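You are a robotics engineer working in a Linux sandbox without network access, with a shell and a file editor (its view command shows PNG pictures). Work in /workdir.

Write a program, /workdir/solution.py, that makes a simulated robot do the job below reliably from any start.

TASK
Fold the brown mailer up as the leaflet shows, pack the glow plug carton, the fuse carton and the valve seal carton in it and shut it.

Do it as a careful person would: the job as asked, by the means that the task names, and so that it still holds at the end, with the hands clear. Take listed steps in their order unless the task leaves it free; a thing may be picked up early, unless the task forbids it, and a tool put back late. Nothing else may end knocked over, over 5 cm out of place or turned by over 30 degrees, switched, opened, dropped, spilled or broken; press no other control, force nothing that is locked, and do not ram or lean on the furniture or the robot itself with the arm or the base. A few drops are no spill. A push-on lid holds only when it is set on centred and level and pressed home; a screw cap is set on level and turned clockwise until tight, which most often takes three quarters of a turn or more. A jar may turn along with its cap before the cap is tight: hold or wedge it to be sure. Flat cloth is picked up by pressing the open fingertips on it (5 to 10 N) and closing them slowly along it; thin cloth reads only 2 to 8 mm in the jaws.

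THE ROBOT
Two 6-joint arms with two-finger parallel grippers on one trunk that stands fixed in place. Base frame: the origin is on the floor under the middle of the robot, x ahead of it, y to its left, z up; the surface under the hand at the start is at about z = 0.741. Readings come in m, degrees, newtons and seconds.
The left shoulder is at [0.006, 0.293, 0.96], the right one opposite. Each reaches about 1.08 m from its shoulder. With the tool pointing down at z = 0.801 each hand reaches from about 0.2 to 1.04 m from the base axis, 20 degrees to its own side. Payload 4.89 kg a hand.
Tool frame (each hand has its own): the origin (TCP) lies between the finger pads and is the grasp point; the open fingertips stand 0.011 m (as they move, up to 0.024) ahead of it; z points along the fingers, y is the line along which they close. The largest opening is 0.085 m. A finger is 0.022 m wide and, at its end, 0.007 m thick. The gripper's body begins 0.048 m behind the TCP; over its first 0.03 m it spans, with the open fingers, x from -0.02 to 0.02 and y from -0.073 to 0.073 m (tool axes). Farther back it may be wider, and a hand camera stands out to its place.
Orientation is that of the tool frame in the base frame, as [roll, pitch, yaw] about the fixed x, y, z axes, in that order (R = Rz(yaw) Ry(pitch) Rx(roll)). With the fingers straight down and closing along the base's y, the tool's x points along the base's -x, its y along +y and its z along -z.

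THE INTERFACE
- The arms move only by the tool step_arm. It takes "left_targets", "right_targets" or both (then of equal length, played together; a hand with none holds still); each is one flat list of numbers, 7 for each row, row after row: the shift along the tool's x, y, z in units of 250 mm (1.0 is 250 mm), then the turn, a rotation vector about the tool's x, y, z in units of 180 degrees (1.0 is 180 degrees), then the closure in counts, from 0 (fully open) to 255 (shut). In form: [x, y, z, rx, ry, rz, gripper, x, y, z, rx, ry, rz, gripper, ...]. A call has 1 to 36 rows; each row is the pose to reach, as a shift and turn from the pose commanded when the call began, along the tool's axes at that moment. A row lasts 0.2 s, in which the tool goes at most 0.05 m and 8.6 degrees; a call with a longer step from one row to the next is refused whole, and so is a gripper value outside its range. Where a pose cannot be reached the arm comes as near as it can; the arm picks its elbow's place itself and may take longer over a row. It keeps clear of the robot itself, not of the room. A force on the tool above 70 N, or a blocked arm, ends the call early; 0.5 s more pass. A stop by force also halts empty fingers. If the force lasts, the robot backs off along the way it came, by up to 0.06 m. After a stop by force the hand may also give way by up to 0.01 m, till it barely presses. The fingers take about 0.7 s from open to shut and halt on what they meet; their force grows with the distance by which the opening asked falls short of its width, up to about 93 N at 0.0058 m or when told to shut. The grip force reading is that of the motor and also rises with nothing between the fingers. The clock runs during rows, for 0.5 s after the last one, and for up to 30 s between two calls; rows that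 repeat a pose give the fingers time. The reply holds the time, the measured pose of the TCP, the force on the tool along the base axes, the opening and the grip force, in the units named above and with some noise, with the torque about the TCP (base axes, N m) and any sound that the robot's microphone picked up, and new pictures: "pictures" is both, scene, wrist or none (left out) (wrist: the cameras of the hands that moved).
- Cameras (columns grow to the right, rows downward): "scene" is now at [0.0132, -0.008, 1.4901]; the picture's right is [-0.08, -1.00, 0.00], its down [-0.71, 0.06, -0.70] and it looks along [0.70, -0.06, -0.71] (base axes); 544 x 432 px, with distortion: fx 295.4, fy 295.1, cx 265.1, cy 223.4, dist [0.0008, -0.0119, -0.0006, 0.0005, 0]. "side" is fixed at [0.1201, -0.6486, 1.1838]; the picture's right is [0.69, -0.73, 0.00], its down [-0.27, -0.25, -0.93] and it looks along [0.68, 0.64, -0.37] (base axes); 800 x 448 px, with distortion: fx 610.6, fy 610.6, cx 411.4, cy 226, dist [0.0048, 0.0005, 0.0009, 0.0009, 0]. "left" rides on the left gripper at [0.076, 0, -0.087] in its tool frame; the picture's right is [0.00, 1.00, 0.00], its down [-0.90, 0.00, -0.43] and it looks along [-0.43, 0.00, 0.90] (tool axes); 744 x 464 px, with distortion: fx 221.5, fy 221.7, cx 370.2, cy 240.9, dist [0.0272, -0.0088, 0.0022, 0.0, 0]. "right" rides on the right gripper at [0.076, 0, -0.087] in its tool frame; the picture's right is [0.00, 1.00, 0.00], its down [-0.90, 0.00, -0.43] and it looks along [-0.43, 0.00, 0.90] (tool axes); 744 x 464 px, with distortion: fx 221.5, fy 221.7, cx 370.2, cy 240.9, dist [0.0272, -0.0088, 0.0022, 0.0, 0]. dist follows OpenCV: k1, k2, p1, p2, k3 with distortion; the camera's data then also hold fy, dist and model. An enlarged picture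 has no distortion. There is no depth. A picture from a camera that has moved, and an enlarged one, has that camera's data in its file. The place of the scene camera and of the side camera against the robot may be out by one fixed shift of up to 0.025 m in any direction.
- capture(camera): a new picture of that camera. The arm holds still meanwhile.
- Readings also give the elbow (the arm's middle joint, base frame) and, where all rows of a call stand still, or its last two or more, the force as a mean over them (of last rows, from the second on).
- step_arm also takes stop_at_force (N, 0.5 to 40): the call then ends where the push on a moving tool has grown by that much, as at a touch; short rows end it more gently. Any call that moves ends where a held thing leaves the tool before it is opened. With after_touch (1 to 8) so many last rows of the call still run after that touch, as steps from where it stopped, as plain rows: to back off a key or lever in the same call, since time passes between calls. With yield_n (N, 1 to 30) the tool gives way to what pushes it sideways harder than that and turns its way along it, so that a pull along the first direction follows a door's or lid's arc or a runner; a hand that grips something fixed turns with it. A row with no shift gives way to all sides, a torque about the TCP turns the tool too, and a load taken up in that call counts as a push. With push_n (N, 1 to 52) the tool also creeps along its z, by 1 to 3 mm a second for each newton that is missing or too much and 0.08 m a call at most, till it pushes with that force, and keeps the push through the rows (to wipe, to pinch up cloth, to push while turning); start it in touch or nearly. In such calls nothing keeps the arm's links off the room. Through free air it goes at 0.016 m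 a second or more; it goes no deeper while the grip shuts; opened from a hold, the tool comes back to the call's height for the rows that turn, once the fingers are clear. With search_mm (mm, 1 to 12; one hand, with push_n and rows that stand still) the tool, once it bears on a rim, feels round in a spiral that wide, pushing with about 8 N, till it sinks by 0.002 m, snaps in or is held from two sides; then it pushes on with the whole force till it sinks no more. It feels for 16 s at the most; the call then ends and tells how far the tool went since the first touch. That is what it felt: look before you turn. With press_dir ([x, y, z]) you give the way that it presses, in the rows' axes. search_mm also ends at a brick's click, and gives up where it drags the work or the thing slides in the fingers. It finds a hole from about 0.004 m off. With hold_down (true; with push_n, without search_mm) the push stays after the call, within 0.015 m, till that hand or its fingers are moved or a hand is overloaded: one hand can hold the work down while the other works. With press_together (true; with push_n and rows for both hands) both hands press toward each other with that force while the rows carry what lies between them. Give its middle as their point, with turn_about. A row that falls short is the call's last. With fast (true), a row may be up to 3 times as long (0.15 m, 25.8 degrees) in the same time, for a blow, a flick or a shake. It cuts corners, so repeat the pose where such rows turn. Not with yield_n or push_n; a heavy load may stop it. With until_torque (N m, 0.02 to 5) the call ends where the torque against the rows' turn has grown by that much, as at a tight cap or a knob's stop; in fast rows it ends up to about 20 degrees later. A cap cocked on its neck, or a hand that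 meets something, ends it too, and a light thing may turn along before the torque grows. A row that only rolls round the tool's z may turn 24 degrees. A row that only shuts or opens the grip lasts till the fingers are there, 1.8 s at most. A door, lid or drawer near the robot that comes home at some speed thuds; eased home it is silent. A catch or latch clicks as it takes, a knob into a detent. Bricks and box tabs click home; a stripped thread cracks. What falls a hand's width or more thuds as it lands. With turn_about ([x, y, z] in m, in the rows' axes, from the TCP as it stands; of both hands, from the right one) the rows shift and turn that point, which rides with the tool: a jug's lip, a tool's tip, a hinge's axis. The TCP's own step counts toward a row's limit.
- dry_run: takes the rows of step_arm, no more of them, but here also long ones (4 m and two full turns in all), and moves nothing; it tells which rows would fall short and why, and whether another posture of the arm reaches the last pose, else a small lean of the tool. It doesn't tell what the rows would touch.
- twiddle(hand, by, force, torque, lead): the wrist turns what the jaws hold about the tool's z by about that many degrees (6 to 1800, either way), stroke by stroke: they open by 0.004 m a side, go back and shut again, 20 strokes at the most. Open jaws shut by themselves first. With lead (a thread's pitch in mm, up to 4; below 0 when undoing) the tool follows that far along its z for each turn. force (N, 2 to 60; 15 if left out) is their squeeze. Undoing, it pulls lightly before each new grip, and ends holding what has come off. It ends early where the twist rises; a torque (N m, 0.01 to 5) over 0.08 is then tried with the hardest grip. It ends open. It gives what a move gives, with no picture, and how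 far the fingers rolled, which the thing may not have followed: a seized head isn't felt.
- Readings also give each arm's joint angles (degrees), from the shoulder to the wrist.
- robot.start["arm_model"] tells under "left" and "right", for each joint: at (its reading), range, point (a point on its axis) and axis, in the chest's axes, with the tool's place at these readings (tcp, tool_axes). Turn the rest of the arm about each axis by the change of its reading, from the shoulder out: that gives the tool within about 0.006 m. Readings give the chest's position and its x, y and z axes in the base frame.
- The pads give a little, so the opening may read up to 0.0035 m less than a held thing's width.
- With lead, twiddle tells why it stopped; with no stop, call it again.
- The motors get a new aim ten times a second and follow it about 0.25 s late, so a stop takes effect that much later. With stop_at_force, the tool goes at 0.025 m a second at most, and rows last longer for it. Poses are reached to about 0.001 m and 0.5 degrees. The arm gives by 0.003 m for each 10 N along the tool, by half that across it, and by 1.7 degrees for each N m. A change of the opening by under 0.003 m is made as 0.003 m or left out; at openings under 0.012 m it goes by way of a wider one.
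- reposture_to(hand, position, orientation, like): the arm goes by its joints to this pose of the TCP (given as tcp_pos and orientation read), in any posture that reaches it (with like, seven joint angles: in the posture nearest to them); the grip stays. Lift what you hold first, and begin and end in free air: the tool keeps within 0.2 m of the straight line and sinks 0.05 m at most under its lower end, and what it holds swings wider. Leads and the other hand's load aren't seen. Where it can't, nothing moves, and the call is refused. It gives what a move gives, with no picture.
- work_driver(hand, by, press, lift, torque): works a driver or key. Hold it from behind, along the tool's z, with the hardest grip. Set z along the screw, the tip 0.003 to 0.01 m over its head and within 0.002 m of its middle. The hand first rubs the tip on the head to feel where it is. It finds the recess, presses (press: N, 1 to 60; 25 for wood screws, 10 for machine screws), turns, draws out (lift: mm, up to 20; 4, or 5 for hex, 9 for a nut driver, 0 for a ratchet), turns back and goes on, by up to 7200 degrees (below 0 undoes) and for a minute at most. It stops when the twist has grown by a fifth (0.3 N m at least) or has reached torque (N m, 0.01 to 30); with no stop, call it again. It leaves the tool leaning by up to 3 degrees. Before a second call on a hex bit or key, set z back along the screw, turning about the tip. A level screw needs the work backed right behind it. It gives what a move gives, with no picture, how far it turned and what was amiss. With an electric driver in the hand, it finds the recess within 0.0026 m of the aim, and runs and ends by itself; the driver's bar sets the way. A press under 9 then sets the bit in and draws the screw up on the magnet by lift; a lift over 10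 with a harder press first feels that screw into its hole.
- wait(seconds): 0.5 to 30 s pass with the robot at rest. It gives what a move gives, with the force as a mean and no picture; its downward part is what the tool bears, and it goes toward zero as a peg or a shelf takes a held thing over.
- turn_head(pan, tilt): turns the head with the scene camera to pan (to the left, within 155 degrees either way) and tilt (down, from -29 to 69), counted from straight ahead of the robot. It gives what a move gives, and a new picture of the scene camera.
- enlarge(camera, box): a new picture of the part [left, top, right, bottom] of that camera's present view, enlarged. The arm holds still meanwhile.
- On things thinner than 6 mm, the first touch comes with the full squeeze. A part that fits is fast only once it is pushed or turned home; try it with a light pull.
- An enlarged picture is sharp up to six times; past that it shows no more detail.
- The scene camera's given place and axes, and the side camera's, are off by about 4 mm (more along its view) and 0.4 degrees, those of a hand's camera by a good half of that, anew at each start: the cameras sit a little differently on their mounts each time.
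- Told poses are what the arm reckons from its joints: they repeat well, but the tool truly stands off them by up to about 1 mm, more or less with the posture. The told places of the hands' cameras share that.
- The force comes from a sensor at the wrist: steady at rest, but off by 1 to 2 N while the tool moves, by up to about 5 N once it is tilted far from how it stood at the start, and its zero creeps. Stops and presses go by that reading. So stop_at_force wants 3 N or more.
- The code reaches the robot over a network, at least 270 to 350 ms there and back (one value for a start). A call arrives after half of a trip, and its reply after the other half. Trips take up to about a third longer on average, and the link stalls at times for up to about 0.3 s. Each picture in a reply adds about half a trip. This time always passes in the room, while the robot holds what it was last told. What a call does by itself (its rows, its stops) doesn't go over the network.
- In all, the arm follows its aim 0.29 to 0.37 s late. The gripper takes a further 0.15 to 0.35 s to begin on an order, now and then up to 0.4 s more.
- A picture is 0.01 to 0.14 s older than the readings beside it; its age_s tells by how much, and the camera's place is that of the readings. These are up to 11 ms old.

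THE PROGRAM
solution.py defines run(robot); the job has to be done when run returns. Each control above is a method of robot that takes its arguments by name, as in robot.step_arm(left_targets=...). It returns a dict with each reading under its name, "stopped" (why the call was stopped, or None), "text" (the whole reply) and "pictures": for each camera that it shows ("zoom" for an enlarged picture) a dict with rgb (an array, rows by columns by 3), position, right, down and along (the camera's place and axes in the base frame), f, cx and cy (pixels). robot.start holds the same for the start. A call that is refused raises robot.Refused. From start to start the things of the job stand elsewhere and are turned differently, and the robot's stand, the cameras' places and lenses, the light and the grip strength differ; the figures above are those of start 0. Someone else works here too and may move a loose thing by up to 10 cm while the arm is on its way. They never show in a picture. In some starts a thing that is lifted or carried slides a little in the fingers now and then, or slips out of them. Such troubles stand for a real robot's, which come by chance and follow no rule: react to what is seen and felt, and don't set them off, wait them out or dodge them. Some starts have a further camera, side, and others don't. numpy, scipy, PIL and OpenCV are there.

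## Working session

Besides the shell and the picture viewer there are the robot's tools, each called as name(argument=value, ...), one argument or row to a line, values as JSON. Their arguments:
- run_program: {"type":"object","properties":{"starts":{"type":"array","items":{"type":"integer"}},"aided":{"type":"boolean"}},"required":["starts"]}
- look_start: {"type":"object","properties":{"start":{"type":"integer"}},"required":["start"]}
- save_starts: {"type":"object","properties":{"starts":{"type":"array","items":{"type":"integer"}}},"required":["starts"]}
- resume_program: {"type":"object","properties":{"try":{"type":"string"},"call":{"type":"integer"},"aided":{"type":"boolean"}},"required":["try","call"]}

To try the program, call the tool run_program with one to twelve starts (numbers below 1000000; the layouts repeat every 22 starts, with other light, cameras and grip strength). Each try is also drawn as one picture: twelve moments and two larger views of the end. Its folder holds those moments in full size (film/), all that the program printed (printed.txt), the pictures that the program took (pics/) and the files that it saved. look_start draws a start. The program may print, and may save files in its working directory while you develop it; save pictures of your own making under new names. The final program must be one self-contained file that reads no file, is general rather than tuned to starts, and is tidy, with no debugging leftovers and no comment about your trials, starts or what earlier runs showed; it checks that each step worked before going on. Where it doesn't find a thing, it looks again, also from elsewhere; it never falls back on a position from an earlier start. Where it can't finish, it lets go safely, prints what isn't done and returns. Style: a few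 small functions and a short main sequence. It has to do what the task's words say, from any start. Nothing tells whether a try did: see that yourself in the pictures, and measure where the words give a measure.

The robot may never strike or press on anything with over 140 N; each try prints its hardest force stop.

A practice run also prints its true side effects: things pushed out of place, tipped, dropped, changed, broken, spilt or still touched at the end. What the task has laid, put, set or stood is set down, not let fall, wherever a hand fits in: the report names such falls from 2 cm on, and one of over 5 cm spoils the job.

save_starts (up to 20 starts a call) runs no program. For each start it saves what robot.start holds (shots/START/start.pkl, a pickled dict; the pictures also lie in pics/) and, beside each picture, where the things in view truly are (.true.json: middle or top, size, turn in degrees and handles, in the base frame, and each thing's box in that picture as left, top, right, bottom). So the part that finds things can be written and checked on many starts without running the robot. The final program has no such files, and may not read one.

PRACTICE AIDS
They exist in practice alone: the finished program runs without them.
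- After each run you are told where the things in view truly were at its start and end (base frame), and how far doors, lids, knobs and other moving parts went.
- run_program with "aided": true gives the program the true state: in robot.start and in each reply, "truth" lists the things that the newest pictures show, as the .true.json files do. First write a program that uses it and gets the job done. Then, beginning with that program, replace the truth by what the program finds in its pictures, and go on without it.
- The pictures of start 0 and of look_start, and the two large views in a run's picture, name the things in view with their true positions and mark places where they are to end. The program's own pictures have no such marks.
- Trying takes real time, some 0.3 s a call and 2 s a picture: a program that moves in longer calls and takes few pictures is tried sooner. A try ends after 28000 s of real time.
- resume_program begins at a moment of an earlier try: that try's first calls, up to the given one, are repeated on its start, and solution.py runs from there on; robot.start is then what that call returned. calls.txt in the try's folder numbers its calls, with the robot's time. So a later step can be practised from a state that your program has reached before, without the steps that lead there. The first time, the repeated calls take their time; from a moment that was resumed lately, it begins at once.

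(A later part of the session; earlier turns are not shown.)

run_program(
  starts=[154,159,162,163,164,165,166,167],
  aided=true,
)

```text
start 154: the program ran to its end; ended at 906 s after 434 calls; force stops 0; side effects: none; picture: runs/069_start154/film.png
truly, at the start (base frame, m): brown mailer middle [0.791, -0.131, 0.742], turned -135.0 degrees; glow plug carton middle [0.711, 0.307, 0.749], turned 31.0 degrees; brown mailer inside top [0.793, -0.134, 0.744], turned -135.0 degrees; fuse carton middle [0.719, -0.392, 0.748], turned -118.0 degrees; valve seal carton middle [0.875, -0.433, 0.749], turned -66.0 degrees; brown mailer right inner wall middle [0.644, -0.279, 0.742], turned to 0.0 degrees (shut 90.0, open 0.0); brown mailer front wall middle [0.726, -0.067, 0.742], turned to 0.0 degrees (shut 90.0, open 0.0); brown mailer right wall top middle [0.67, -0.252, 0.742], turned to 0.0 degrees (shut 90.0, open 0.0); brown mailer right front ear middle [0.642, -0.153, 0.742], turned to -0.0 degrees (shut 90.0, open 0.0); brown mailer left front ear middle [0.812, 0.017, 0.742], turned to -0.0 degrees (shut 90.0, open 0.0); brown mailer right outer wall middle [0.697, -0.225, 0.742], turned to -0.0 degrees (shut 90.0, open 0.0); brown mailer right back ear middle [0.769, -0.28, 0.742], turned to 0.0 degrees (shut 90.0, open 0.0); brown mailer right lid wing middle [0.839, -0.338, 0.742], turned to 0.0 degrees (shut 90.0, open 0.0); brown mailer left outer wall middle [0.884, -0.037, 0.742], turned to -0.0 degrees (shut 90.0, open 0.0)
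truly, at the end (base frame, m): brown mailer middle [0.689, 0.163, 0.742], turned -90.0 degrees; glow plug carton middle [0.675, 0.167, 0.768], turned -89.0 degrees; brown mailer inside top [0.693, 0.163, 0.744], turned -90.0 degrees; fuse carton middle [0.693, 0.124, 0.751], turned 180.0 degrees; valve seal carton middle [0.693, 0.2, 0.752], turned -1.0 degrees; brown mailer left wall top middle [0.689, 0.258, 0.812], turned to 80.5 degrees (shut 90.0, open 0.0); brown mailer right wall top middle [0.689, 0.068, 0.812], turned to 83.5 degrees (shut 90.0, open 0.0); brown mailer left front ear middle [0.657, 0.258, 0.776], turned to 89.5 degrees (shut 90.0, open 0.0); brown mailer left outer wall middle [0.689, 0.261, 0.777], turned to 89.7 degrees (shut 90.0, open 0.0); brown mailer right front ear middle [0.657, 0.068, 0.776], turned to 89.5 degrees (shut 90.0, open 0.0); brown mailer right outer wall middle [0.689, 0.064, 0.777], turned to 89.6 degrees (shut 90.0, open 0.0); brown mailer left inner wall middle [0.689, 0.254, 0.778], turned to 98.8 degrees (shut 90.0, open 0.0); brown mailer left lid wing middle [0.69, 0.247, 0.783], turned to 96.8 degrees (shut 90.0, open 0.0); brown mailer right inner wall middle [0.689, 0.072, 0.778], turned to 95.9 degrees (shut 90.0, open 0.0); brown mailer right lid wing middle [0.691, 0.08, 0.783], turned to 98.0 degrees (shut 90.0, open 0.0); brown mailer left back ear middle [0.72, 0.258, 0.775], turned to 89.5 degrees (shut 90.0, open 0.0)
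truly, parts that move: brown mailer right inner wall turns from 90 (shut) to 0 (open) degrees: 0 at the start, 0 to 110.1 on the way, 95.9 at the end; brown mailer front wall turns from 90 (shut) to 0 (open) degrees: 0 at the start, -4.1 to 133.2 on the way, 89.3 at the end; brown mailer right wall top turns from 90 (shut) to 0 (open) degrees: 0 at the start, 0 to 85.7 on the way, 83.5 at the end; brown mailer right front ear turns from 90 (shut) to 0 (open) degrees: -0 at the start, -0 to 151.2 on the way, 89.5 at the end; brown mailer left front ear turns from 90 (shut) to 0 (open) degrees: -0 at the start, -0 to 150.3 on the way, 89.5 at the end; brown mailer right outer wall turns from 90 (shut) to 0 (open) degrees: -0 at the start, -0 to 90.3 on the way, 89.6 at the end; brown mailer right back ear turns from 90 (shut) to 0 (open) degrees: 0 at the start, -24.3 to 150.9 on the way, 89.5 at the end; brown mailer right lid wing turns from 90 (shut) to 0 (open) degrees: 0 at the start, 0 to 167.5 on the way, 98 at the end
shut 434 [2.  1.  0.6] tf=84

start 159: the program ran to its end; ended at 977 s after 476 calls; force stops 0; side effects: none; picture: runs/069_start159/film.png
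truly, at the start (base frame, m): brown mailer middle [0.739, -0.081, 0.741], turned -77.0 degrees; glow plug carton middle [0.787, 0.293, 0.749], turned -56.0 degrees; brown mailer inside top [0.743, -0.08, 0.743], turned -77.0 degrees; fuse carton middle [0.971, -0.281, 0.749], turned 74.0 degrees; valve seal carton middle [0.954, -0.471, 0.749], turned -58.0 degrees; brown mailer left front ear middle [0.625, 0.016, 0.741], turned to -0.0 degrees (shut 90.0, open 0.0); brown mailer left inner wall middle [0.692, 0.122, 0.741], turned to 0.0 degrees (shut 90.0, open 0.0); brown mailer left wall top middle [0.701, 0.085, 0.741], turned to 0.0 degrees (shut 90.0, open 0.0); brown mailer left outer wall middle [0.709, 0.049, 0.741], turned to -0.0 degrees (shut 90.0, open 0.0); brown mailer right front ear middle [0.678, -0.218, 0.741], turned to -0.0 degrees (shut 90.0, open 0.0); brown mailer front wall middle [0.65, -0.101, 0.741], turned to 0.0 degrees (shut 90.0, open 0.0); brown mailer left back ear middle [0.799, 0.056, 0.741], turned to 0.0 degrees (shut 90.0, open 0.0); brown mailer right inner wall middle [0.785, -0.284, 0.741], turned to 0.0 degrees (shut 90.0, open 0.0); brown mailer right wall top middle [0.777, -0.248, 0.741], turned to 0.0 degrees (shut 90.0, open 0.0); brown mailer right outer wall middle [0.768, -0.211, 0.741], turned to -0.0 degrees (shut 90.0, open 0.0); brown mailer back wall middle [0.828, -0.061, 0.741], turned to -0.0 degrees (shut 90.0, open 0.0)
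truly, at the end (base frame, m): brown mailer middle [0.699, 0.17, 0.741], turned -90.0 degrees; glow plug carton middle [0.72, 0.182, 0.769], turned -112.0 degrees; brown mailer inside top [0.703, 0.17, 0.743], turned -90.0 degrees; fuse carton middle [0.702, 0.123, 0.752], turned -2.0 degrees; valve seal carton middle [0.697, 0.185, 0.752], turned 1.0 degrees; brown mailer left wall top middle [0.699, 0.265, 0.811], turned to 87.1 degrees (shut 90.0, open 0.0); brown mailer right wall top middle [0.699, 0.074, 0.811], turned to 76.6 degrees (shut 90.0, open 0.0); brown mailer left front ear middle [0.667, 0.265, 0.775], turned to 89.5 degrees (shut 90.0, open 0.0); brown mailer left outer wall middle [0.699, 0.268, 0.776], turned to 89.6 degrees (shut 90.0, open 0.0); brown mailer right front ear middle [0.667, 0.074, 0.775], turned to 89.5 degrees (shut 90.0, open 0.0); brown mailer right outer wall middle [0.699, 0.071, 0.776], turned to 89.7 degrees (shut 90.0, open 0.0); brown mailer left inner wall middle [0.699, 0.261, 0.777], turned to 92.3 degrees (shut 90.0, open 0.0); brown mailer left lid wing middle [0.701, 0.253, 0.783], turned to 99.0 degrees (shut 90.0, open 0.0); brown mailer right inner wall middle [0.699, 0.078, 0.778], turned to 102.6 degrees (shut 90.0, open 0.0); brown mailer left back ear middle [0.73, 0.265, 0.774], turned to 89.5 degrees (shut 90.0, open 0.0); brown mailer right lid wing middle [0.7, 0.105, 0.796], turned to 151.9 degrees (shut 90.0, open 0.0)
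truly, parts that move: brown mailer left front ear turns from 90 (shut) to 0 (open) degrees: -0 at the start, -0 to 150.5 on the way, 89.5 at the end; brown mailer left inner wall turns from 90 (shut) to 0 (open) degrees: 0 at the start, 0 to 109.5 on the way, 92.3 at the end; brown mailer left wall top turns from 90 (shut) to 0 (open) degrees: 0 at the start, 0 to 91.3 on the way, 87.1 at the end; brown mailer left outer wall turns from 90 (shut) to 0 (open) degrees: -0 at the start, -0 to 90.3 on the way, 89.6 at the end; brown mailer right front ear turns from 90 (shut) to 0 (open) degrees: -0 at the start, -0 to 150.5 on the way, 89.5 at the end; brown mailer front wall turns from 90 (shut) to 0 (open) degrees: 0 at the start, -3.8 to 133.6 on the way, 89.3 at the end; brown mailer left back ear turns from 90 (shut) to 0 (open) degrees: 0 at the start, -22.9 to 150.7 on the way, 89.5 at the end; brown mailer right inner wall turns from 90 (shut) to 0 (open) degrees: 0 at the start, 0 to 123.4 on the way, 102.6 at the end
shut 476 [1.5 2.  0.6] tf=104

start 162: the program ran to its end; ended at 920 s after 428 calls; force stops 0; side effects: none; picture: runs/069_start162/film.png
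truly, at the start (base frame, m): brown mailer middle [0.771, 0.041, 0.739], turned -57.0 degrees; glow plug carton middle [0.874, 0.371, 0.747], turned 159.0 degrees; brown mailer inside top [0.775, 0.044, 0.74], turned -57.0 degrees; fuse carton middle [0.964, -0.242, 0.746], turned 166.0 degrees; valve seal carton middle [0.785, -0.268, 0.746], turned -87.0 degrees; brown mailer left inner wall middle [0.658, 0.216, 0.739], turned to 0.0 degrees (shut 90.0, open 0.0); brown mailer left wall top middle [0.678, 0.184, 0.739], turned to 0.0 degrees (shut 90.0, open 0.0); brown mailer left back ear middle [0.781, 0.191, 0.739], turned to 0.0 degrees (shut 90.0, open 0.0); brown mailer left outer wall middle [0.699, 0.153, 0.739], turned to -0.0 degrees (shut 90.0, open 0.0); brown mailer left lid wing middle [0.861, 0.234, 0.739], turned to 0.0 degrees (shut 90.0, open 0.0); brown mailer left front ear middle [0.63, 0.093, 0.739], turned to -0.0 degrees (shut 90.0, open 0.0); brown mailer back wall middle [0.848, 0.091, 0.739], turned to -0.0 degrees (shut 90.0, open 0.0); brown mailer lid middle [0.922, 0.14, 0.739], turned to -0.0 degrees (shut 90.0, open 0.0); brown mailer right front ear middle [0.762, -0.108, 0.739], turned to -0.0 degrees (shut 90.0, open 0.0); brown mailer front wall middle [0.695, -0.008, 0.739], turned to 0.0 degrees (shut 90.0, open 0.0); brown mailer tuck flap middle [0.994, 0.187, 0.739], turned to -0.0 degrees (shut 90.0, open 0.0)
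truly, at the end (base frame, m): brown mailer middle [0.739, 0.172, 0.739], turned -90.0 degrees; glow plug carton middle [0.725, 0.176, 0.768], turned 90.0 degrees; brown mailer inside top [0.743, 0.173, 0.74], turned -90.0 degrees; fuse carton middle [0.739, 0.135, 0.749], turned -180.0 degrees; valve seal carton middle [0.736, 0.206, 0.749], turned 180.0 degrees; brown mailer left wall top middle [0.739, 0.268, 0.808], turned to 87.5 degrees (shut 90.0, open 0.0); brown mailer right wall top middle [0.739, 0.077, 0.808], turned to 84.2 degrees (shut 90.0, open 0.0); brown mailer left front ear middle [0.707, 0.267, 0.772], turned to 89.5 degrees (shut 90.0, open 0.0); brown mailer left outer wall middle [0.739, 0.271, 0.774], turned to 89.6 degrees (shut 90.0, open 0.0); brown mailer right front ear middle [0.708, 0.077, 0.772], turned to 89.5 degrees (shut 90.0, open 0.0); brown mailer right outer wall middle [0.739, 0.074, 0.774], turned to 89.6 degrees (shut 90.0, open 0.0); brown mailer left inner wall middle [0.739, 0.264, 0.774], turned to 91.9 degrees (shut 90.0, open 0.0); brown mailer left lid wing middle [0.74, 0.256, 0.78], turned to 98.3 degrees (shut 90.0, open 0.0); brown mailer right inner wall middle [0.739, 0.081, 0.775], turned to 95.2 degrees (shut 90.0, open 0.0); brown mailer right lid wing middle [0.741, 0.089, 0.78], turned to 98.2 degrees (shut 90.0, open 0.0); brown mailer left back ear middle [0.769, 0.268, 0.772], turned to 89.5 degrees (shut 90.0, open 0.0)
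truly, parts that move: brown mailer left inner wall turns from 90 (shut) to 0 (open) degrees: 0 at the start, 0 to 108.1 on the way, 91.9 at the end; brown mailer left wall top turns from 90 (shut) to 0 (open) degrees: 0 at the start, 0 to 89.4 on the way, 87.5 at the end; brown mailer left back ear turns from 90 (shut) to 0 (open) degrees: 0 at the start, -20.8 to 151.4 on the way, 89.5 at the end; brown mailer left outer wall turns from 90 (shut) to 0 (open) degrees: -0 at the start, -0 to 90.8 on the way, 89.6 at the end; brown mailer left lid wing turns from 90 (shut) to 0 (open) degrees: 0 at the start, -0.1 to 167.9 on the way, 98.3 at the end; brown mailer left front ear turns from 90 (shut) to 0 (open) degrees: -0 at the start, -0 to 150.6 on the way, 89.5 at the end; brown mailer back wall turns from 90 (shut) to 0 (open) degrees: -0 at the start, -0.6 to 144.6 on the way, 91 at the end; brown mailer lid turns from 90 (shut) to 0 (open) degrees: -0 at the start, -22.2 to 91.4 on the way, 91.4 at the end
shut 428 [1.5 1.6 0.5] l=100

start 163: the program ran to its end; ended at 814 s after 408 calls; force stops 0; side effects: none; picture: runs/069_start163/film.png
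truly, at the start (base frame, m): brown mailer middle [0.763, 0.03, 0.745], turned -69.0 degrees; glow plug carton middle [0.782, 0.334, 0.753], turned -111.0 degrees; brown mailer inside top [0.767, 0.032, 0.747], turned -69.0 degrees; fuse carton middle [0.778, -0.27, 0.751], turned 5.0 degrees; valve seal carton middle [0.893, -0.313, 0.752], turned 113.0 degrees; brown mailer left front ear middle [0.637, 0.111, 0.745], turned to -0.0 degrees (shut 90.0, open 0.0); brown mailer right inner wall middle [0.837, -0.164, 0.745], turned to 0.0 degrees (shut 90.0, open 0.0); brown mailer right front ear middle [0.722, -0.114, 0.745], turned to -0.0 degrees (shut 90.0, open 0.0); brown mailer right wall top middle [0.824, -0.129, 0.745], turned to 0.0 degrees (shut 90.0, open 0.0); brown mailer left inner wall middle [0.69, 0.225, 0.745], turned to 0.0 degrees (shut 90.0, open 0.0); brown mailer left wall top middle [0.703, 0.19, 0.745], turned to 0.0 degrees (shut 90.0, open 0.0); brown mailer left outer wall middle [0.716, 0.155, 0.745], turned to -0.0 degrees (shut 90.0, open 0.0); brown mailer right outer wall middle [0.811, -0.094, 0.745], turned to -0.0 degrees (shut 90.0, open 0.0); brown mailer front wall middle [0.679, -0.002, 0.745], turned to 0.0 degrees (shut 90.0, open 0.0); brown mailer left back ear middle [0.805, 0.175, 0.745], turned to 0.0 degrees (shut 90.0, open 0.0); brown mailer right back ear middle [0.89, -0.05, 0.745], turned to 0.0 degrees (shut 90.0, open 0.0)
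truly, at the end (base frame, m): brown mailer middle [0.68, 0.176, 0.745], turned -90.0 degrees; glow plug carton middle [0.667, 0.178, 0.772], turned 90.0 degrees; brown mailer inside top [0.684, 0.176, 0.747], turned -90.0 degrees; fuse carton middle [0.684, 0.136, 0.754], turned 0.0 degrees; valve seal carton middle [0.685, 0.213, 0.755], turned 179.0 degrees; brown mailer left wall top middle [0.68, 0.272, 0.815], turned to 85.9 degrees (shut 90.0, open 0.0); brown mailer right wall top middle [0.68, 0.081, 0.815], turned to 83.2 degrees (shut 90.0, open 0.0); brown mailer left front ear middle [0.648, 0.272, 0.779], turned to 89.5 degrees (shut 90.0, open 0.0); brown mailer left outer wall middle [0.68, 0.275, 0.78], turned to 89.6 degrees (shut 90.0, open 0.0); brown mailer right front ear middle [0.648, 0.081, 0.779], turned to 89.5 degrees (shut 90.0, open 0.0); brown mailer right outer wall middle [0.68, 0.078, 0.78], turned to 89.6 degrees (shut 90.0, open 0.0); brown mailer left inner wall middle [0.68, 0.268, 0.781], turned to 93.5 degrees (shut 90.0, open 0.0); brown mailer left lid wing middle [0.682, 0.26, 0.787], turned to 98.2 degrees (shut 90.0, open 0.0); brown mailer right inner wall middle [0.68, 0.085, 0.781], turned to 96.1 degrees (shut 90.0, open 0.0); brown mailer right lid wing middle [0.682, 0.093, 0.787], turned to 97.9 degrees (shut 90.0, open 0.0); brown mailer left back ear middle [0.711, 0.272, 0.778], turned to 89.5 degrees (shut 90.0, open 0.0)
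truly, parts that move: brown mailer left front ear turns from 90 (shut) to 0 (open) degrees: -0 at the start, -0 to 151.4 on the way, 89.5 at the end; brown mailer right inner wall turns from 90 (shut) to 0 (open) degrees: 0 at the start, 0 to 110.1 on the way, 96.1 at the end; brown mailer right front ear turns from 90 (shut) to 0 (open) degrees: -0 at the start, -0 to 150.2 on the way, 89.5 at the end; brown mailer right wall top turns from 90 (shut) to 0 (open) degrees: 0 at the start, 0 to 85.4 on the way, 83.2 at the end; brown mailer left inner wall turns from 90 (shut) to 0 (open) degrees: 0 at the start, 0 to 100.8 on the way, 93.5 at the end; brown mailer left wall top turns from 90 (shut) to 0 (open) degrees: 0 at the start, 0 to 86.2 on the way, 85.9 at the end; brown mailer left outer wall turns from 90 (shut) to 0 (open) degrees: -0 at the start, -0 to 90.6 on the way, 89.6 at the end; brown mailer right outer wall turns from 90 (shut) to 0 (open) degrees: -0 at the start, -0 to 90.3 on the way, 89.6 at the end
shut 408 [1.6 1.9 0.6] l=100

start 164: the program ran to its end; ended at 885 s after 431 calls; force stops 0; side effects: none; picture: runs/069_start164/film.png
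truly, at the start (base frame, m): brown mailer middle [0.727, 0.068, 0.74], turned -63.0 degrees; glow plug carton middle [0.723, 0.413, 0.748], turned 40.0 degrees; brown mailer inside top [0.731, 0.07, 0.741], turned -63.0 degrees; fuse carton middle [0.731, -0.212, 0.746], turned -33.0 degrees; valve seal carton middle [0.914, -0.19, 0.747], turned -142.0 degrees; brown mailer left inner wall middle [0.631, 0.252, 0.74], turned to 0.0 degrees (shut 90.0, open 0.0); brown mailer left wall top middle [0.648, 0.219, 0.74], turned to 0.0 degrees (shut 90.0, open 0.0); brown mailer right front ear middle [0.703, -0.08, 0.74], turned to -0.0 degrees (shut 90.0, open 0.0); brown mailer left back ear middle [0.751, 0.216, 0.74], turned to 0.0 degrees (shut 90.0, open 0.0); brown mailer left outer wall middle [0.666, 0.186, 0.74], turned to -0.0 degrees (shut 90.0, open 0.0); brown mailer left lid wing middle [0.835, 0.251, 0.74], turned to 0.0 degrees (shut 90.0, open 0.0); brown mailer front wall middle [0.646, 0.026, 0.74], turned to 0.0 degrees (shut 90.0, open 0.0); brown mailer left front ear middle [0.592, 0.133, 0.74], turned to -0.0 degrees (shut 90.0, open 0.0); brown mailer right wall top middle [0.806, -0.084, 0.74], turned to 0.0 degrees (shut 90.0, open 0.0); brown mailer right inner wall middle [0.823, -0.117, 0.74], turned to 0.0 degrees (shut 90.0, open 0.0); brown mailer right outer wall middle [0.788, -0.05, 0.74], turned to -0.0 degrees (shut 90.0, open 0.0)
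truly, at the end (base frame, m): brown mailer middle [0.702, 0.176, 0.74], turned -90.0 degrees; glow plug carton middle [0.686, 0.176, 0.767], turned -90.0 degrees; brown mailer inside top [0.706, 0.176, 0.741], turned -90.0 degrees; fuse carton middle [0.703, 0.137, 0.749], turned 0.0 degrees; valve seal carton middle [0.705, 0.207, 0.75], turned 180.0 degrees; brown mailer left wall top middle [0.702, 0.271, 0.809], turned to 86.2 degrees (shut 90.0, open 0.0); brown mailer right wall top middle [0.701, 0.081, 0.809], turned to 85.5 degrees (shut 90.0, open 0.0); brown mailer left front ear middle [0.67, 0.271, 0.773], turned to 89.5 degrees (shut 90.0, open 0.0); brown mailer left outer wall middle [0.702, 0.274, 0.775], turned to 89.6 degrees (shut 90.0, open 0.0); brown mailer right front ear middle [0.67, 0.081, 0.773], turned to 89.5 degrees (shut 90.0, open 0.0); brown mailer right outer wall middle [0.701, 0.077, 0.775], turned to 89.6 degrees (shut 90.0, open 0.0); brown mailer left inner wall middle [0.702, 0.267, 0.775], turned to 93.2 degrees (shut 90.0, open 0.0); brown mailer left lid wing middle [0.703, 0.259, 0.782], turned to 98.3 degrees (shut 90.0, open 0.0); brown mailer right inner wall middle [0.701, 0.084, 0.775], turned to 93.9 degrees (shut 90.0, open 0.0); brown mailer right lid wing middle [0.703, 0.092, 0.782], turned to 98.0 degrees (shut 90.0, open 0.0); brown mailer left back ear middle [0.733, 0.271, 0.773], turned to 89.5 degrees (shut 90.0, open 0.0)
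truly, parts that move: brown mailer left inner wall turns from 90 (shut) to 0 (open) degrees: 0 at the start, 0 to 109.4 on the way, 93.2 at the end; brown mailer left wall top turns from 90 (shut) to 0 (open) degrees: 0 at the start, 0 to 88.1 on the way, 86.2 at the end; brown mailer right front ear turns from 90 (shut) to 0 (open) degrees: -0 at the start, -0 to 151.5 on the way, 89.5 at the end; brown mailer left back ear turns from 90 (shut) to 0 (open) degrees: 0 at the start, -20.4 to 150 on the way, 89.5 at the end; brown mailer left outer wall turns from 90 (shut) to 0 (open) degrees: -0 at the start, -0 to 90.2 on the way, 89.6 at the end; brown mailer left lid wing turns from 90 (shut) to 0 (open) degrees: 0 at the start, -0.5 to 168.3 on the way, 98.3 at the end; brown mailer front wall turns from 90 (shut) to 0 (open) degrees: 0 at the start, -4 to 131.6 on the way, 89.4 at the end; brown mailer left front ear turns from 90 (shut) to 0 (open) degrees: -0 at the start, -0 to 151 on the way, 89.5 at the end
shut 431 [2.6 1.8 0.5] tf=84

start 165: the program ran to its end; ended at 457 s after 225 calls; force stops 0; side effects: none; picture: runs/069_start165/film.png
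truly, at the start (base frame, m): brown mailer middle [0.723, 0.068, 0.749], turned -90.0 degrees; glow plug carton middle [0.931, 0.284, 0.757], turned 4.0 degrees; brown mailer inside top [0.727, 0.068, 0.75], turned -90.0 degrees; fuse carton middle [0.776, -0.338, 0.755], turned -60.0 degrees; valve seal carton middle [0.628, -0.256, 0.756], turned -49.0 degrees; brown mailer left inner wall middle [0.724, 0.276, 0.749], turned to 0.0 degrees (shut 90.0, open 0.0); brown mailer left front ear middle [0.634, 0.188, 0.749], turned to -0.0 degrees (shut 90.0, open 0.0); brown mailer left wall top middle [0.723, 0.239, 0.749], turned to 0.0 degrees (shut 90.0, open 0.0); brown mailer left outer wall middle [0.723, 0.201, 0.749], turned to -0.0 degrees (shut 90.0, open 0.0); brown mailer left back ear middle [0.813, 0.188, 0.749], turned to 0.0 degrees (shut 90.0, open 0.0); brown mailer front wall middle [0.632, 0.068, 0.749], turned to 0.0 degrees (shut 90.0, open 0.0); brown mailer right front ear middle [0.632, -0.052, 0.749], turned to -0.0 degrees (shut 90.0, open 0.0); brown mailer right inner wall middle [0.722, -0.14, 0.749], turned to 0.0 degrees (shut 90.0, open 0.0); brown mailer right wall top middle [0.722, -0.103, 0.749], turned to 0.0 degrees (shut 90.0, open 0.0); brown mailer right outer wall middle [0.722, -0.065, 0.749], turned to -0.0 degrees (shut 90.0, open 0.0); brown mailer left lid wing middle [0.903, 0.18, 0.749], turned to 0.0 degrees (shut 90.0, open 0.0)
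truly, at the end (base frame, m): brown mailer middle [0.575, 0.074, 0.749], turned -90.0 degrees; glow plug carton middle [0.792, 0.398, 0.757], turned 0.0 degrees; brown mailer inside top [0.579, 0.074, 0.75], turned -90.0 degrees; fuse carton middle [0.776, -0.338, 0.755], turned -60.0 degrees; valve seal carton middle [0.628, -0.256, 0.756], turned -49.0 degrees; brown mailer right lid wing middle [0.704, -0.039, 0.849], turned to 1.1 degrees (shut 90.0, open 0.0); brown mailer left lid wing middle [0.704, 0.187, 0.849], turned to 0.0 degrees (shut 90.0, open 0.0); brown mailer right inner wall middle [0.575, -0.131, 0.776], turned to 0.3 degrees (shut 90.0, open 0.0); brown mailer left inner wall middle [0.574, 0.278, 0.776], turned to 0.7 degrees (shut 90.0, open 0.0); brown mailer right back ear middle [0.631, -0.026, 0.79], turned to 78.3 degrees (shut 90.0, open 0.0); brown mailer right wall top middle [0.575, -0.095, 0.766], turned to 0.9 degrees (shut 90.0, open 0.0); brown mailer left back ear middle [0.63, 0.173, 0.79], turned to 80.8 degrees (shut 90.0, open 0.0); brown mailer left wall top middle [0.574, 0.242, 0.766], turned to 0.9 degrees (shut 90.0, open 0.0); brown mailer tuck flap middle [0.755, 0.074, 0.918], turned to 0.8 degrees (shut 90.0, open 0.0); brown mailer right outer wall middle [0.575, -0.058, 0.757], turned to 14.0 degrees (shut 90.0, open 0.0); brown mailer left outer wall middle [0.574, 0.206, 0.757], turned to 13.8 degrees (shut 90.0, open 0.0)
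truly, parts that move: brown mailer left inner wall turns from 90 (shut) to 0 (open) degrees: 0 at the start, 0 to 0.7 on the way, 0.7 at the end; brown mailer left front ear turns from 90 (shut) to 0 (open) degrees: -0 at the start, -0.6 to 150.4 on the way, 73.6 at the end; brown mailer left wall top turns from 90 (shut) to 0 (open) degrees: 0 at the start, 0 to 1 on the way, 0.9 at the end; brown mailer left outer wall turns from 90 (shut) to 0 (open) degrees: -0 at the start, -0 to 87.3 on the way, 13.8 at the end; brown mailer left back ear turns from 90 (shut) to 0 (open) degrees: 0 at the start, -24.5 to 150 on the way, 80.8 at the end; brown mailer front wall turns from 90 (shut) to 0 (open) degrees: 0 at the start, -3.8 to 134.5 on the way, 68.4 at the end; brown mailer right front ear turns from 90 (shut) to 0 (open) degrees: -0 at the start, -0.6 to 149.7 on the way, 73.8 at the end; brown mailer right inner wall turns from 90 (shut) to 0 (open) degrees: 0 at the start, 0 to 0.3 on the way, 0.3 at the end
Trying again, since the mailer is not to be seen where it was.
Trying again, since the mailer is not to be seen where it was.
Not done: folding the mailer, packing the cartons, shutting the mailer (the mailer is not to be seen).
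prepare_sides 225 [ 44.3 178.   13.3] fw=64 bw=24 tf=0 lfe=30 lbe=44 low=64 lwt=0 liw=0 llw=56 rfe=47 rbe=52 row=62 rwt=0 riw=0 rlw=48

start 166: the program ran to its end; ended at 576 s after 277 calls; force stops 0; side effects: none; picture: runs/069_start166/film.png
truly, at the start (base frame, m): brown mailer middle [0.759, -0.114, 0.737], turned -104.0 degrees; glow plug carton middle [0.75, 0.249, 0.744], turned -100.0 degrees; brown mailer inside top [0.762, -0.115, 0.738], turned -104.0 degrees; fuse carton middle [0.71, -0.464, 0.743], turned 113.0 degrees; valve seal carton middle [0.843, -0.417, 0.744], turned 62.0 degrees; brown mailer right inner wall middle [0.707, -0.316, 0.737], turned to 0.0 degrees (shut 90.0, open 0.0); brown mailer right wall top middle [0.716, -0.28, 0.737], turned to 0.0 degrees (shut 90.0, open 0.0); brown mailer left front ear middle [0.701, 0.024, 0.737], turned to -0.0 degrees (shut 90.0, open 0.0); brown mailer right front ear middle [0.642, -0.209, 0.737], turned to -0.0 degrees (shut 90.0, open 0.0); brown mailer right outer wall middle [0.726, -0.243, 0.737], turned to -0.0 degrees (shut 90.0, open 0.0); brown mailer left inner wall middle [0.81, 0.087, 0.737], turned to 0.0 degrees (shut 90.0, open 0.0); brown mailer left wall top middle [0.801, 0.051, 0.737], turned to 0.0 degrees (shut 90.0, open 0.0); brown mailer left outer wall middle [0.791, 0.014, 0.737], turned to -0.0 degrees (shut 90.0, open 0.0); brown mailer front wall middle [0.671, -0.092, 0.737], turned to 0.0 degrees (shut 90.0, open 0.0); brown mailer right back ear middle [0.816, -0.253, 0.737], turned to 0.0 degrees (shut 90.0, open 0.0)
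truly, at the end (base frame, m): brown mailer middle [0.582, -0.068, 0.784], turned -94.0 degrees; glow plug carton middle [0.75, 0.249, 0.744], turned -100.0 degrees; brown mailer inside top [0.586, -0.068, 0.782], turned -94.0 degrees; fuse carton middle [0.71, -0.464, 0.743], turned 113.0 degrees; valve seal carton middle [0.843, -0.417, 0.744], turned 62.0 degrees; brown mailer left inner wall middle [0.653, 0.111, 0.822], turned to 0.3 degrees (shut 90.0, open 0.0); brown mailer right inner wall middle [0.627, -0.256, 0.822], turned to 0.5 degrees (shut 90.0, open 0.0); brown mailer left wall top middle [0.631, 0.084, 0.809], turned to -0.3 degrees (shut 90.0, open 0.0); brown mailer left front ear middle [0.594, 0.03, 0.852], turned to 81.7 degrees (shut 90.0, open 0.0); brown mailer right wall top middle [0.609, -0.225, 0.809], turned to 0.7 degrees (shut 90.0, open 0.0); brown mailer right front ear middle [0.581, -0.166, 0.852], turned to 82.6 degrees (shut 90.0, open 0.0); brown mailer left outer wall middle [0.609, 0.056, 0.796], turned to 38.8 degrees (shut 90.0, open 0.0); brown mailer right outer wall middle [0.592, -0.194, 0.796], turned to 38.2 degrees (shut 90.0, open 0.0); brown mailer left back ear middle [0.653, 0.026, 0.762], turned to 82.1 degrees (shut 90.0, open 0.0); brown mailer right back ear middle [0.639, -0.172, 0.762], turned to 79.1 degrees (shut 90.0, open 0.0); brown mailer front wall middle [0.565, -0.067, 0.863], turned to 56.6 degrees (shut 90.0, open 0.0)
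truly, parts that move: brown mailer right inner wall turns from 90 (shut) to 0 (open) degrees: 0 at the start, 0 to 0.5 on the way, 0.5 at the end; brown mailer right wall top turns from 90 (shut) to 0 (open) degrees: 0 at the start, 0 to 1 on the way, 0.7 at the end; brown mailer left front ear turns from 90 (shut) to 0 (open) degrees: -0 at the start, -0 to 150.6 on the way, 81.7 at the end; brown mailer right front ear turns from 90 (shut) to 0 (open) degrees: -0 at the start, -0 to 151.5 on the way, 82.6 at the end; brown mailer right outer wall turns from 90 (shut) to 0 (open) degrees: -0 at the start, -0 to 88.8 on the way, 38.2 at the end; brown mailer left inner wall turns from 90 (shut) to 0 (open) degrees: 0 at the start, 0 to 0.4 on the way, 0.3 at the end; brown mailer left wall top turns from 90 (shut) to 0 (open) degrees: 0 at the start, -0.3 to 0.1 on the way, -0.3 at the end; brown mailer left outer wall turns from 90 (shut) to 0 (open) degrees: -0 at the start, -0 to 88.5 on the way, 38.8 at the end
Trying again, since the mailer is not to be seen where it was.
Trying again, since the mailer is not to be seen where it was.
Not done: folding the mailer, packing the cartons, shutting the mailer (the mailer is not to be seen where it was).
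prepare_sides 277 [ 6.6 86.1  4.4] fw=53 bw=57 l=-4 tf=16 lfe=81 lbe=84 low=42 lwt=0 liw=0 llw=28 rfe=80 rbe=73 row=43 rwt=0 riw=0 rlw=16

start 167: the program ran to its end; ended at 1046 s after 500 calls; force stops 0; side effects: none; picture: runs/069_start167/film.png
truly, at the start (base frame, m): brown mailer middle [0.729, 0.082, 0.744], turned -78.0 degrees; glow plug carton middle [0.885, 0.375, 0.751], turned -20.0 degrees; brown mailer inside top [0.733, 0.083, 0.746], turned -78.0 degrees; fuse carton middle [0.663, -0.215, 0.751], turned 168.0 degrees; valve seal carton middle [0.932, -0.108, 0.751], turned -174.0 degrees; brown mailer left front ear middle [0.617, 0.181, 0.744], turned to -0.0 degrees (shut 90.0, open 0.0); brown mailer left inner wall middle [0.686, 0.286, 0.744], turned to 0.0 degrees (shut 90.0, open 0.0); brown mailer left wall top middle [0.694, 0.249, 0.744], turned to 0.0 degrees (shut 90.0, open 0.0); brown mailer right inner wall middle [0.772, -0.122, 0.744], turned to 0.0 degrees (shut 90.0, open 0.0); brown mailer left outer wall middle [0.702, 0.212, 0.744], turned to -0.0 degrees (shut 90.0, open 0.0); brown mailer right wall top middle [0.764, -0.085, 0.744], turned to 0.0 degrees (shut 90.0, open 0.0); brown mailer right front ear middle [0.666, -0.054, 0.744], turned to -0.0 degrees (shut 90.0, open 0.0); brown mailer right outer wall middle [0.756, -0.048, 0.744], turned to -0.0 degrees (shut 90.0, open 0.0); brown mailer front wall middle [0.64, 0.063, 0.744], turned to 0.0 degrees (shut 90.0, open 0.0); brown mailer left back ear middle [0.792, 0.218, 0.744], turned to 0.0 degrees (shut 90.0, open 0.0); brown mailer right back ear middle [0.841, -0.017, 0.744], turned to 0.0 degrees (shut 90.0, open 0.0)
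truly, at the end (base frame, m): brown mailer middle [0.696, 0.171, 0.744], turned -90.0 degrees; glow plug carton middle [0.683, 0.168, 0.771], turned -90.0 degrees; brown mailer inside top [0.7, 0.171, 0.746], turned -90.0 degrees; fuse carton middle [0.698, 0.134, 0.754], turned -180.0 degrees; valve seal carton middle [0.697, 0.204, 0.754], turned 180.0 degrees; brown mailer left wall top middle [0.695, 0.266, 0.814], turned to 85.3 degrees (shut 90.0, open 0.0); brown mailer right wall top middle [0.696, 0.076, 0.814], turned to 83.6 degrees (shut 90.0, open 0.0); brown mailer left front ear middle [0.663, 0.266, 0.778], turned to 89.5 degrees (shut 90.0, open 0.0); brown mailer left outer wall middle [0.695, 0.27, 0.779], turned to 89.6 degrees (shut 90.0, open 0.0); brown mailer right front ear middle [0.664, 0.076, 0.778], turned to 89.5 degrees (shut 90.0, open 0.0); brown mailer left inner wall middle [0.695, 0.263, 0.78], turned to 94.1 degrees (shut 90.0, open 0.0); brown mailer right outer wall middle [0.696, 0.073, 0.779], turned to 89.6 degrees (shut 90.0, open 0.0); brown mailer left lid wing middle [0.697, 0.254, 0.786], turned to 99.5 degrees (shut 90.0, open 0.0); brown mailer right inner wall middle [0.696, 0.08, 0.78], turned to 95.8 degrees (shut 90.0, open 0.0); brown mailer right lid wing middle [0.698, 0.088, 0.786], turned to 98.6 degrees (shut 90.0, open 0.0); brown mailer left back ear middle [0.726, 0.266, 0.777], turned to 89.5 degrees (shut 90.0, open 0.0)
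truly, parts that move: brown mailer left front ear turns from 90 (shut) to 0 (open) degrees: -0 at the start, -0 to 149.9 on the way, 89.5 at the end; brown mailer left inner wall turns from 90 (shut) to 0 (open) degrees: 0 at the start, 0 to 108.8 on the way, 94.1 at the end; brown mailer left wall top turns from 90 (shut) to 0 (open) degrees: 0 at the start, 0 to 87.5 on the way, 85.3 at the end; brown mailer right inner wall turns from 90 (shut) to 0 (open) degrees: 0 at the start, 0 to 104.1 on the way, 95.8 at the end; brown mailer left outer wall turns from 90 (shut) to 0 (open) degrees: -0 at the start, -0 to 90.3 on the way, 89.6 at the end; brown mailer right wall top turns from 90 (shut) to 0 (open) degrees: 0 at the start, 0 to 85.8 on the way, 83.6 at the end; brown mailer right front ear turns from 90 (shut) to 0 (open) degrees: -0 at the start, -0 to 148.8 on the way, 89.5 at the end; brown mailer right outer wall turns from 90 (shut) to 0 (open) degrees: -0 at the start, -0 to 90.4 on the way, 89.6 at the end
shut 500 [2.1 2.7 0.8]
```

```bash
cd /workdir && ls && wc -l src/*.py && ls runs 2>/dev/null | tail -12; cat lg.sh
```

```text
base.py
chk.py
ex.sh
geo.py
last.sh
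lg.sh
main.py
mk.sh
model.py
off.py
old
old_base.py
pics
raw.sh
runs
shotlib.py
shots
solution.py
src
start0
steps.py
tmp
tools.py
vis.py
z.sh
  265 src/1core.py
  414 src/2vision.py
  643 src/3steps.py
   65 src/4main.py
  106 src/9dev.py
 1493 total
067_start139
067_start146
067_start148
068_start148
069_start154
069_start159
069_start162
069_start163
069_start164
069_start165
069_start166
069_start167
# lg.sh RUN START FROM TO [pattern]
f=$(find /workdir/runs/$1_start$2 -name log.txt); awk -v a=${3:-0} -v b=${4:-99999} '{ if ($1+0>0) n=$1+0; if (n>=a && n<=b) print }' $f | grep -E "${5:-.}" | grep -v "park<[^!]*$" | sed -E 's/\[ +/[/g; s/ +/ /g; s/\. / /g; s/\.\]/]/g' | cut -c1-${6:-210}
```

```bash
cd /workdir && cat src/1core.py
```

```text
"""Fold the brown mailer, pack the three cartons in it and shut it.

Lengths are in millimetres, angles in degrees and forces in newtons. A thing's own axes are
u (to the right), v (away from the robot, toward the mailer's lid) and z (up from the table).
"""
import contextlib
import copy
import re

import cv2
import numpy as np
from scipy.ndimage import maximum_filter1d
from scipy.spatial.distance import cdist
from scipy.spatial.transform import Rotation

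HANDS = ("left", "right")
SIDE = {"left": -1, "right": 1}
OTHER = {"left": "right", "right": "left"}
UP = (0, 0, 1)
ARM_BASE = {"left": (60, 420), "right": (60, -420)}
WRIST_REACH = 880
TABLE_HEIGHT = 741


class Unfinished(Exception):
    """A part of the job could not be done."""


# ---------------------------------------------------------------- geometry

def vec(*values):
    return np.array(values, float)


def unit(vectors):
    return vectors / (np.linalg.norm(vectors, axis=-1, keepdims=True) + 1e-9)


def sin(angle):
    return np.sin(np.radians(angle))


def cos(angle):
    return np.cos(np.radians(angle))


def wrap(angle, period=360):
    return (angle + period / 2) % period - period / 2


def turn(axis, angle):
    return cv2.Rodrigues(np.radians(angle) * vec(*axis))[0]


def aim(lean=0, toward=-90, camera=-90, side=1):
    """Attitude of a tool whose wrist leans toward one azimuth, its camera at another; side=-1 mirrors it."""
    if side < 0:
        toward, camera = 180 - toward, 180 - camera
    return turn((-sin(toward), cos(toward), 0), lean) @ turn(UP, camera) @ np.diag([1.0, -1, -1])


def tip_reach(opening):
    """How far the fingertips stand ahead of the TCP."""
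    return np.sqrt(56.7 ** 2 - (opening / 2 - 6.4) ** 2) - 32.3


def tip_radius(attitude, direction=UP):
    """How far a fingertip's corner stands out from its middle in a direction."""
    return np.abs(vec(*direction) @ attitude) @ (11, 6.5, 0)


def wrist(pose, behind=242):
    return pose[0] - behind * pose[1][:, 2]


def spare_reach(hand, pose):
    return WRIST_REACH - np.linalg.norm(wrist(pose)[:2] - ARM_BASE[hand])


def subdivide(pose, way, step):
    """Poses along a way, each within one row of the one before."""
    path = []
    for goal in way:
        shift, spin = goal[0] - pose[0], Rotation.from_matrix(pose[1].T @ goal[1]).as_rotvec(degrees=True)
        count = int(np.ceil(max(1, np.linalg.norm(shift) / step, np.linalg.norm(spin) / 8.01)))
        for k in np.arange(1, count + 1) / count:
            path.append((pose[0] + k * shift, pose[1] @ turn(spin, k), pose[2] + k * (goal[2] - pose[2])))
        pose = goal
    return path


# ---------------------------------------------------------------- arms

class Arms:
    """Moves the hands through poses (TCP, attitude, opening) given in the base frame."""

    def __init__(self, robot):
        self.robot, self.reading, self.clicks = robot, robot.start, 0
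        self.goal = {hand: (*self.measured(hand), np.clip(self.opening(hand), 0, 85)) for hand in HANDS}
        self.unloaded, self.gripped = dict.fromkeys(HANDS, 0), {}
        self.cameras = {name: Camera(self, name) for name in ("scene", *HANDS)}

    def measured(self, hand):
        attitude = Rotation.from_euler("xyz", self.reading[hand + "_orientation"], degrees=True)
        return 1000 * vec(*self.reading[hand + "_tcp_pos"]), attitude.as_matrix()

    def opening(self, hand):
        return 1000 * self.reading[hand + "_gripper_width"]

    def squeeze(self, hand):
        return self.reading[hand + "_grasp_force"]

    def holds(self, hand):
        """Whether a carton is still in the jaws, which close further once it has slipped out."""
        return hand in self.gripped and (self.opening(hand) > self.gripped[hand] - 0.7 or self.squeeze(hand) > 1.5)

    def tare(self, hand):
        self.unloaded[hand] = self.reading[hand + "_ft_force"][2]

    def load(self, hand):
        return self.reading[hand + "_ft_force"][2] - self.unloaded[hand]

    def sync(self, hand):
        self.goal[hand] = (*self.measured(hand), self.goal[hand][2])

    def send(self, batch, **options):
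        for hand, path in batch.items():
            origin, axes, _ = self.goal[hand]
            rows = [(*(place - origin) @ axes / 250, *Rotation.from_matrix(axes.T @ attitude).as_rotvec() / np.pi,
                     round(255 - 3 * opening)) for place, attitude, opening in path]
            options[hand + "_targets"] = np.ravel(rows).tolist()
        self.reading = self.robot.step_arm(**options)
        self.clicks += self.reading["text"].count("click")
        row = re.search(r"row (\d+)", self.reading["stopped"] or "")
        done = int(row.group(1)) if row else len(path)
        self.goal.update({hand: path[done - 1] for hand, path in batch.items()})
        return done

    def move(self, ways, step=45, **options):
        """Play the hands' ways together; tells whether a touch (stop_at_force) ended them."""
        paths = {hand: subdivide(self.goal[hand], way, step) for hand, way in ways.items()}
        while any(paths.values()):
            paths = {hand: subdivide(self.goal[hand], path, 48) for hand, path in paths.items() if path}
            count = min(36, max(map(len, paths.values())))
            done = self.send({hand: (path + path[-1:] * count)[:count] for hand, path in paths.items()}, **options)
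            paths = {hand: path[done:] for hand, path in paths.items()}
            stopped = self.reading["stopped"]
            for hand in HANDS:
                if stopped:
                    paths[hand] = [self.goal[hand]] + paths.get(hand, [])
                if stopped or f"{hand} hand out of reach" in self.reading["text"]:
                    self.sync(hand)
            if stopped and "left the tool" not in stopped:
                if "stop_at_force" in options:
                    return True
                raise Unfinished("a hand met something in its way")
        return False

    def jaws(self, hand, opening):
        self.move({hand: [(*self.goal[hand][:2], opening)]})

    def bear(self, force, *hands):
        """Sink or rise until the hands press down with this force."""
        for _ in range(4):
            excess = {hand: self.load(hand) - force for hand in hands}
            ways = {hand: [(self.goal[hand][0] + (0, 0, np.clip(0.3 * extra, -4, 6)), *self.goal[hand][1:])]
                    for hand, extra in excess.items() if abs(extra) > 1 + 0.15 * force}
            self.move(ways, step=2)


class Frame:
    """A thing's place on the table. Its poses are (fingertips, attitude, opening) in its own axes."""

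    def __init__(self, arms, origin, yaw, scale=1):
        self.arms, self.origin, self.yaw, self.scale = arms, vec(*origin), yaw, scale

    def at(self, points):
        return self.origin + self.scale * np.asarray(points) @ turn(UP, -self.yaw)

    def local(self, points):
        return (points - self.origin) @ turn(UP, self.yaw) / self.scale

    def pose(self, tip, attitude, opening=0):
        attitude = turn(UP, self.yaw) @ attitude
        return self.at(tip) - attitude[:, 2] * tip_reach(opening), attitude, opening

    def tip(self, hand):
        place, attitude, opening = self.arms.goal[hand]
        return self.local(place + attitude[:, 2] * tip_reach(opening)), turn(UP, -self.yaw) @ attitude, opening

    def move(self, ways, **options):
        return self.arms.move({hand: [self.pose(*pose) for pose in way] for hand, way in ways.items()}, **options)

    def go(self, hand, *way, **options):
        return self.move({hand: way}, **options)

    def sweep(self, hand, path, start, end, rows, **options):
        """Follow the poses that a function gives from one value to another."""
        self.go(hand, *map(path, np.linspace(start, end, rows + 1)[1:]), **options)

    def shift(self, hand, by, **options):
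        return self.go(hand, offset(self.tip(hand), *by), **options)


def offset(pose, *by):
    return (pose[0] + vec(*by), *pose[1:])


# ---------------------------------------------------------------- the blank

def strip(u0, u1, v0, v1):
    return [(u0, v0), (u1, v0), (u1, v1), (u0, v1)]


def die_cut():
    """The panels as name: (parent, a point on the crease, the crease's axis, convex outline)."""
    panels = {
        "floor": (None, (0, 0), (0, 0), strip(-98.3, 98.3, -56.5, 56.5)),
        "front wall": ("floor", (0, -56.5), (-1, 0), strip(-95, 95, -125.2, -56.5)),
        "back wall": ("floor", (0, 56.5), (1, 0), strip(-95, 95, 56.5, 125.2)),
        "lid": ("back wall", (0, 125.2), (1, 0), strip(-88, 88, 125.2, 235.2)),
        "tuck flap": ("lid", (0, 235.2), (1, 0), [(-83, 235.2), (83, 235.2), (83, 280), (77, 291), (63, 297),
                                                  (-63, 297), (-77, 291), (-83, 280)]),
    }
    ear = vec((94.9, 60), (149, 60), (149, 108.5), (124, 123), (94.9, 124.5))
    wing = [(87.2, 127), (112, 136), (135, 152), (149, 172), (149, 206), (87.2, 226)]
    for hand, side in SIDE.items():
        for name, parent, outline in (("front ear", "front wall", ear * (1, -1)), ("back ear", "back wall", ear),
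                                      ("outer wall", "floor", strip(98.3, 167.3, -58.5, 58.5)),
                                      ("wall top", hand + " outer wall", strip(167.3, 174, -54, 54)),
                                      ("inner wall", hand + " wall top", strip(174, 242, -52, 52)),
                                      ("lid wing", "lid", wing)):
            panels[f"{hand} {name}"] = (parent, (side * outline[0][0], 0), (0, -side), vec(*outline) * (side, 1))
    return panels


PANELS = die_cut()
SIDE_PARTS = "front ear", "back ear", "outer wall", "wall top", "inner wall"
CARD = 3
CORNERS = {name: np.insert(vec(*outline), 2, CARD / 2, axis=1) for name, (*_, outline) in PANELS.items()}
OUTLINE = np.vstack([np.linspace(start, end, int(np.linalg.norm(end - start) / 15) + 2)
                     for corners in CORNERS.values() for start, end in zip(corners, np.roll(corners, 1, axis=0))])


def placed(name, folds):
    """Rotation and shift that take a panel from the flat blank to where these folds put it."""
    parent, point, axis, _ = PANELS[name]
    if parent is None:
        return np.eye(3), np.zeros(3)
    rotation, shift = placed(parent, folds)
    point, fold = vec(*point, CARD / 2), turn((*axis, 0), folds.get(name, 0))
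    return rotation @ fold, shift + rotation @ (point - fold @ point)


def on_panel(name, points, folds):
    rotation, shift = placed(name, folds)
    return np.asarray(points) @ rotation.T + shift


def behind(name, spot, folds, attitude, gap=0):
    """Pose of shut fingertips against a spot on a panel's outer face."""
    normal = placed(name, folds)[0][:, 2]
    return on_panel(name, (*spot, -gap - tip_radius(attitude, normal)), folds), attitude
```

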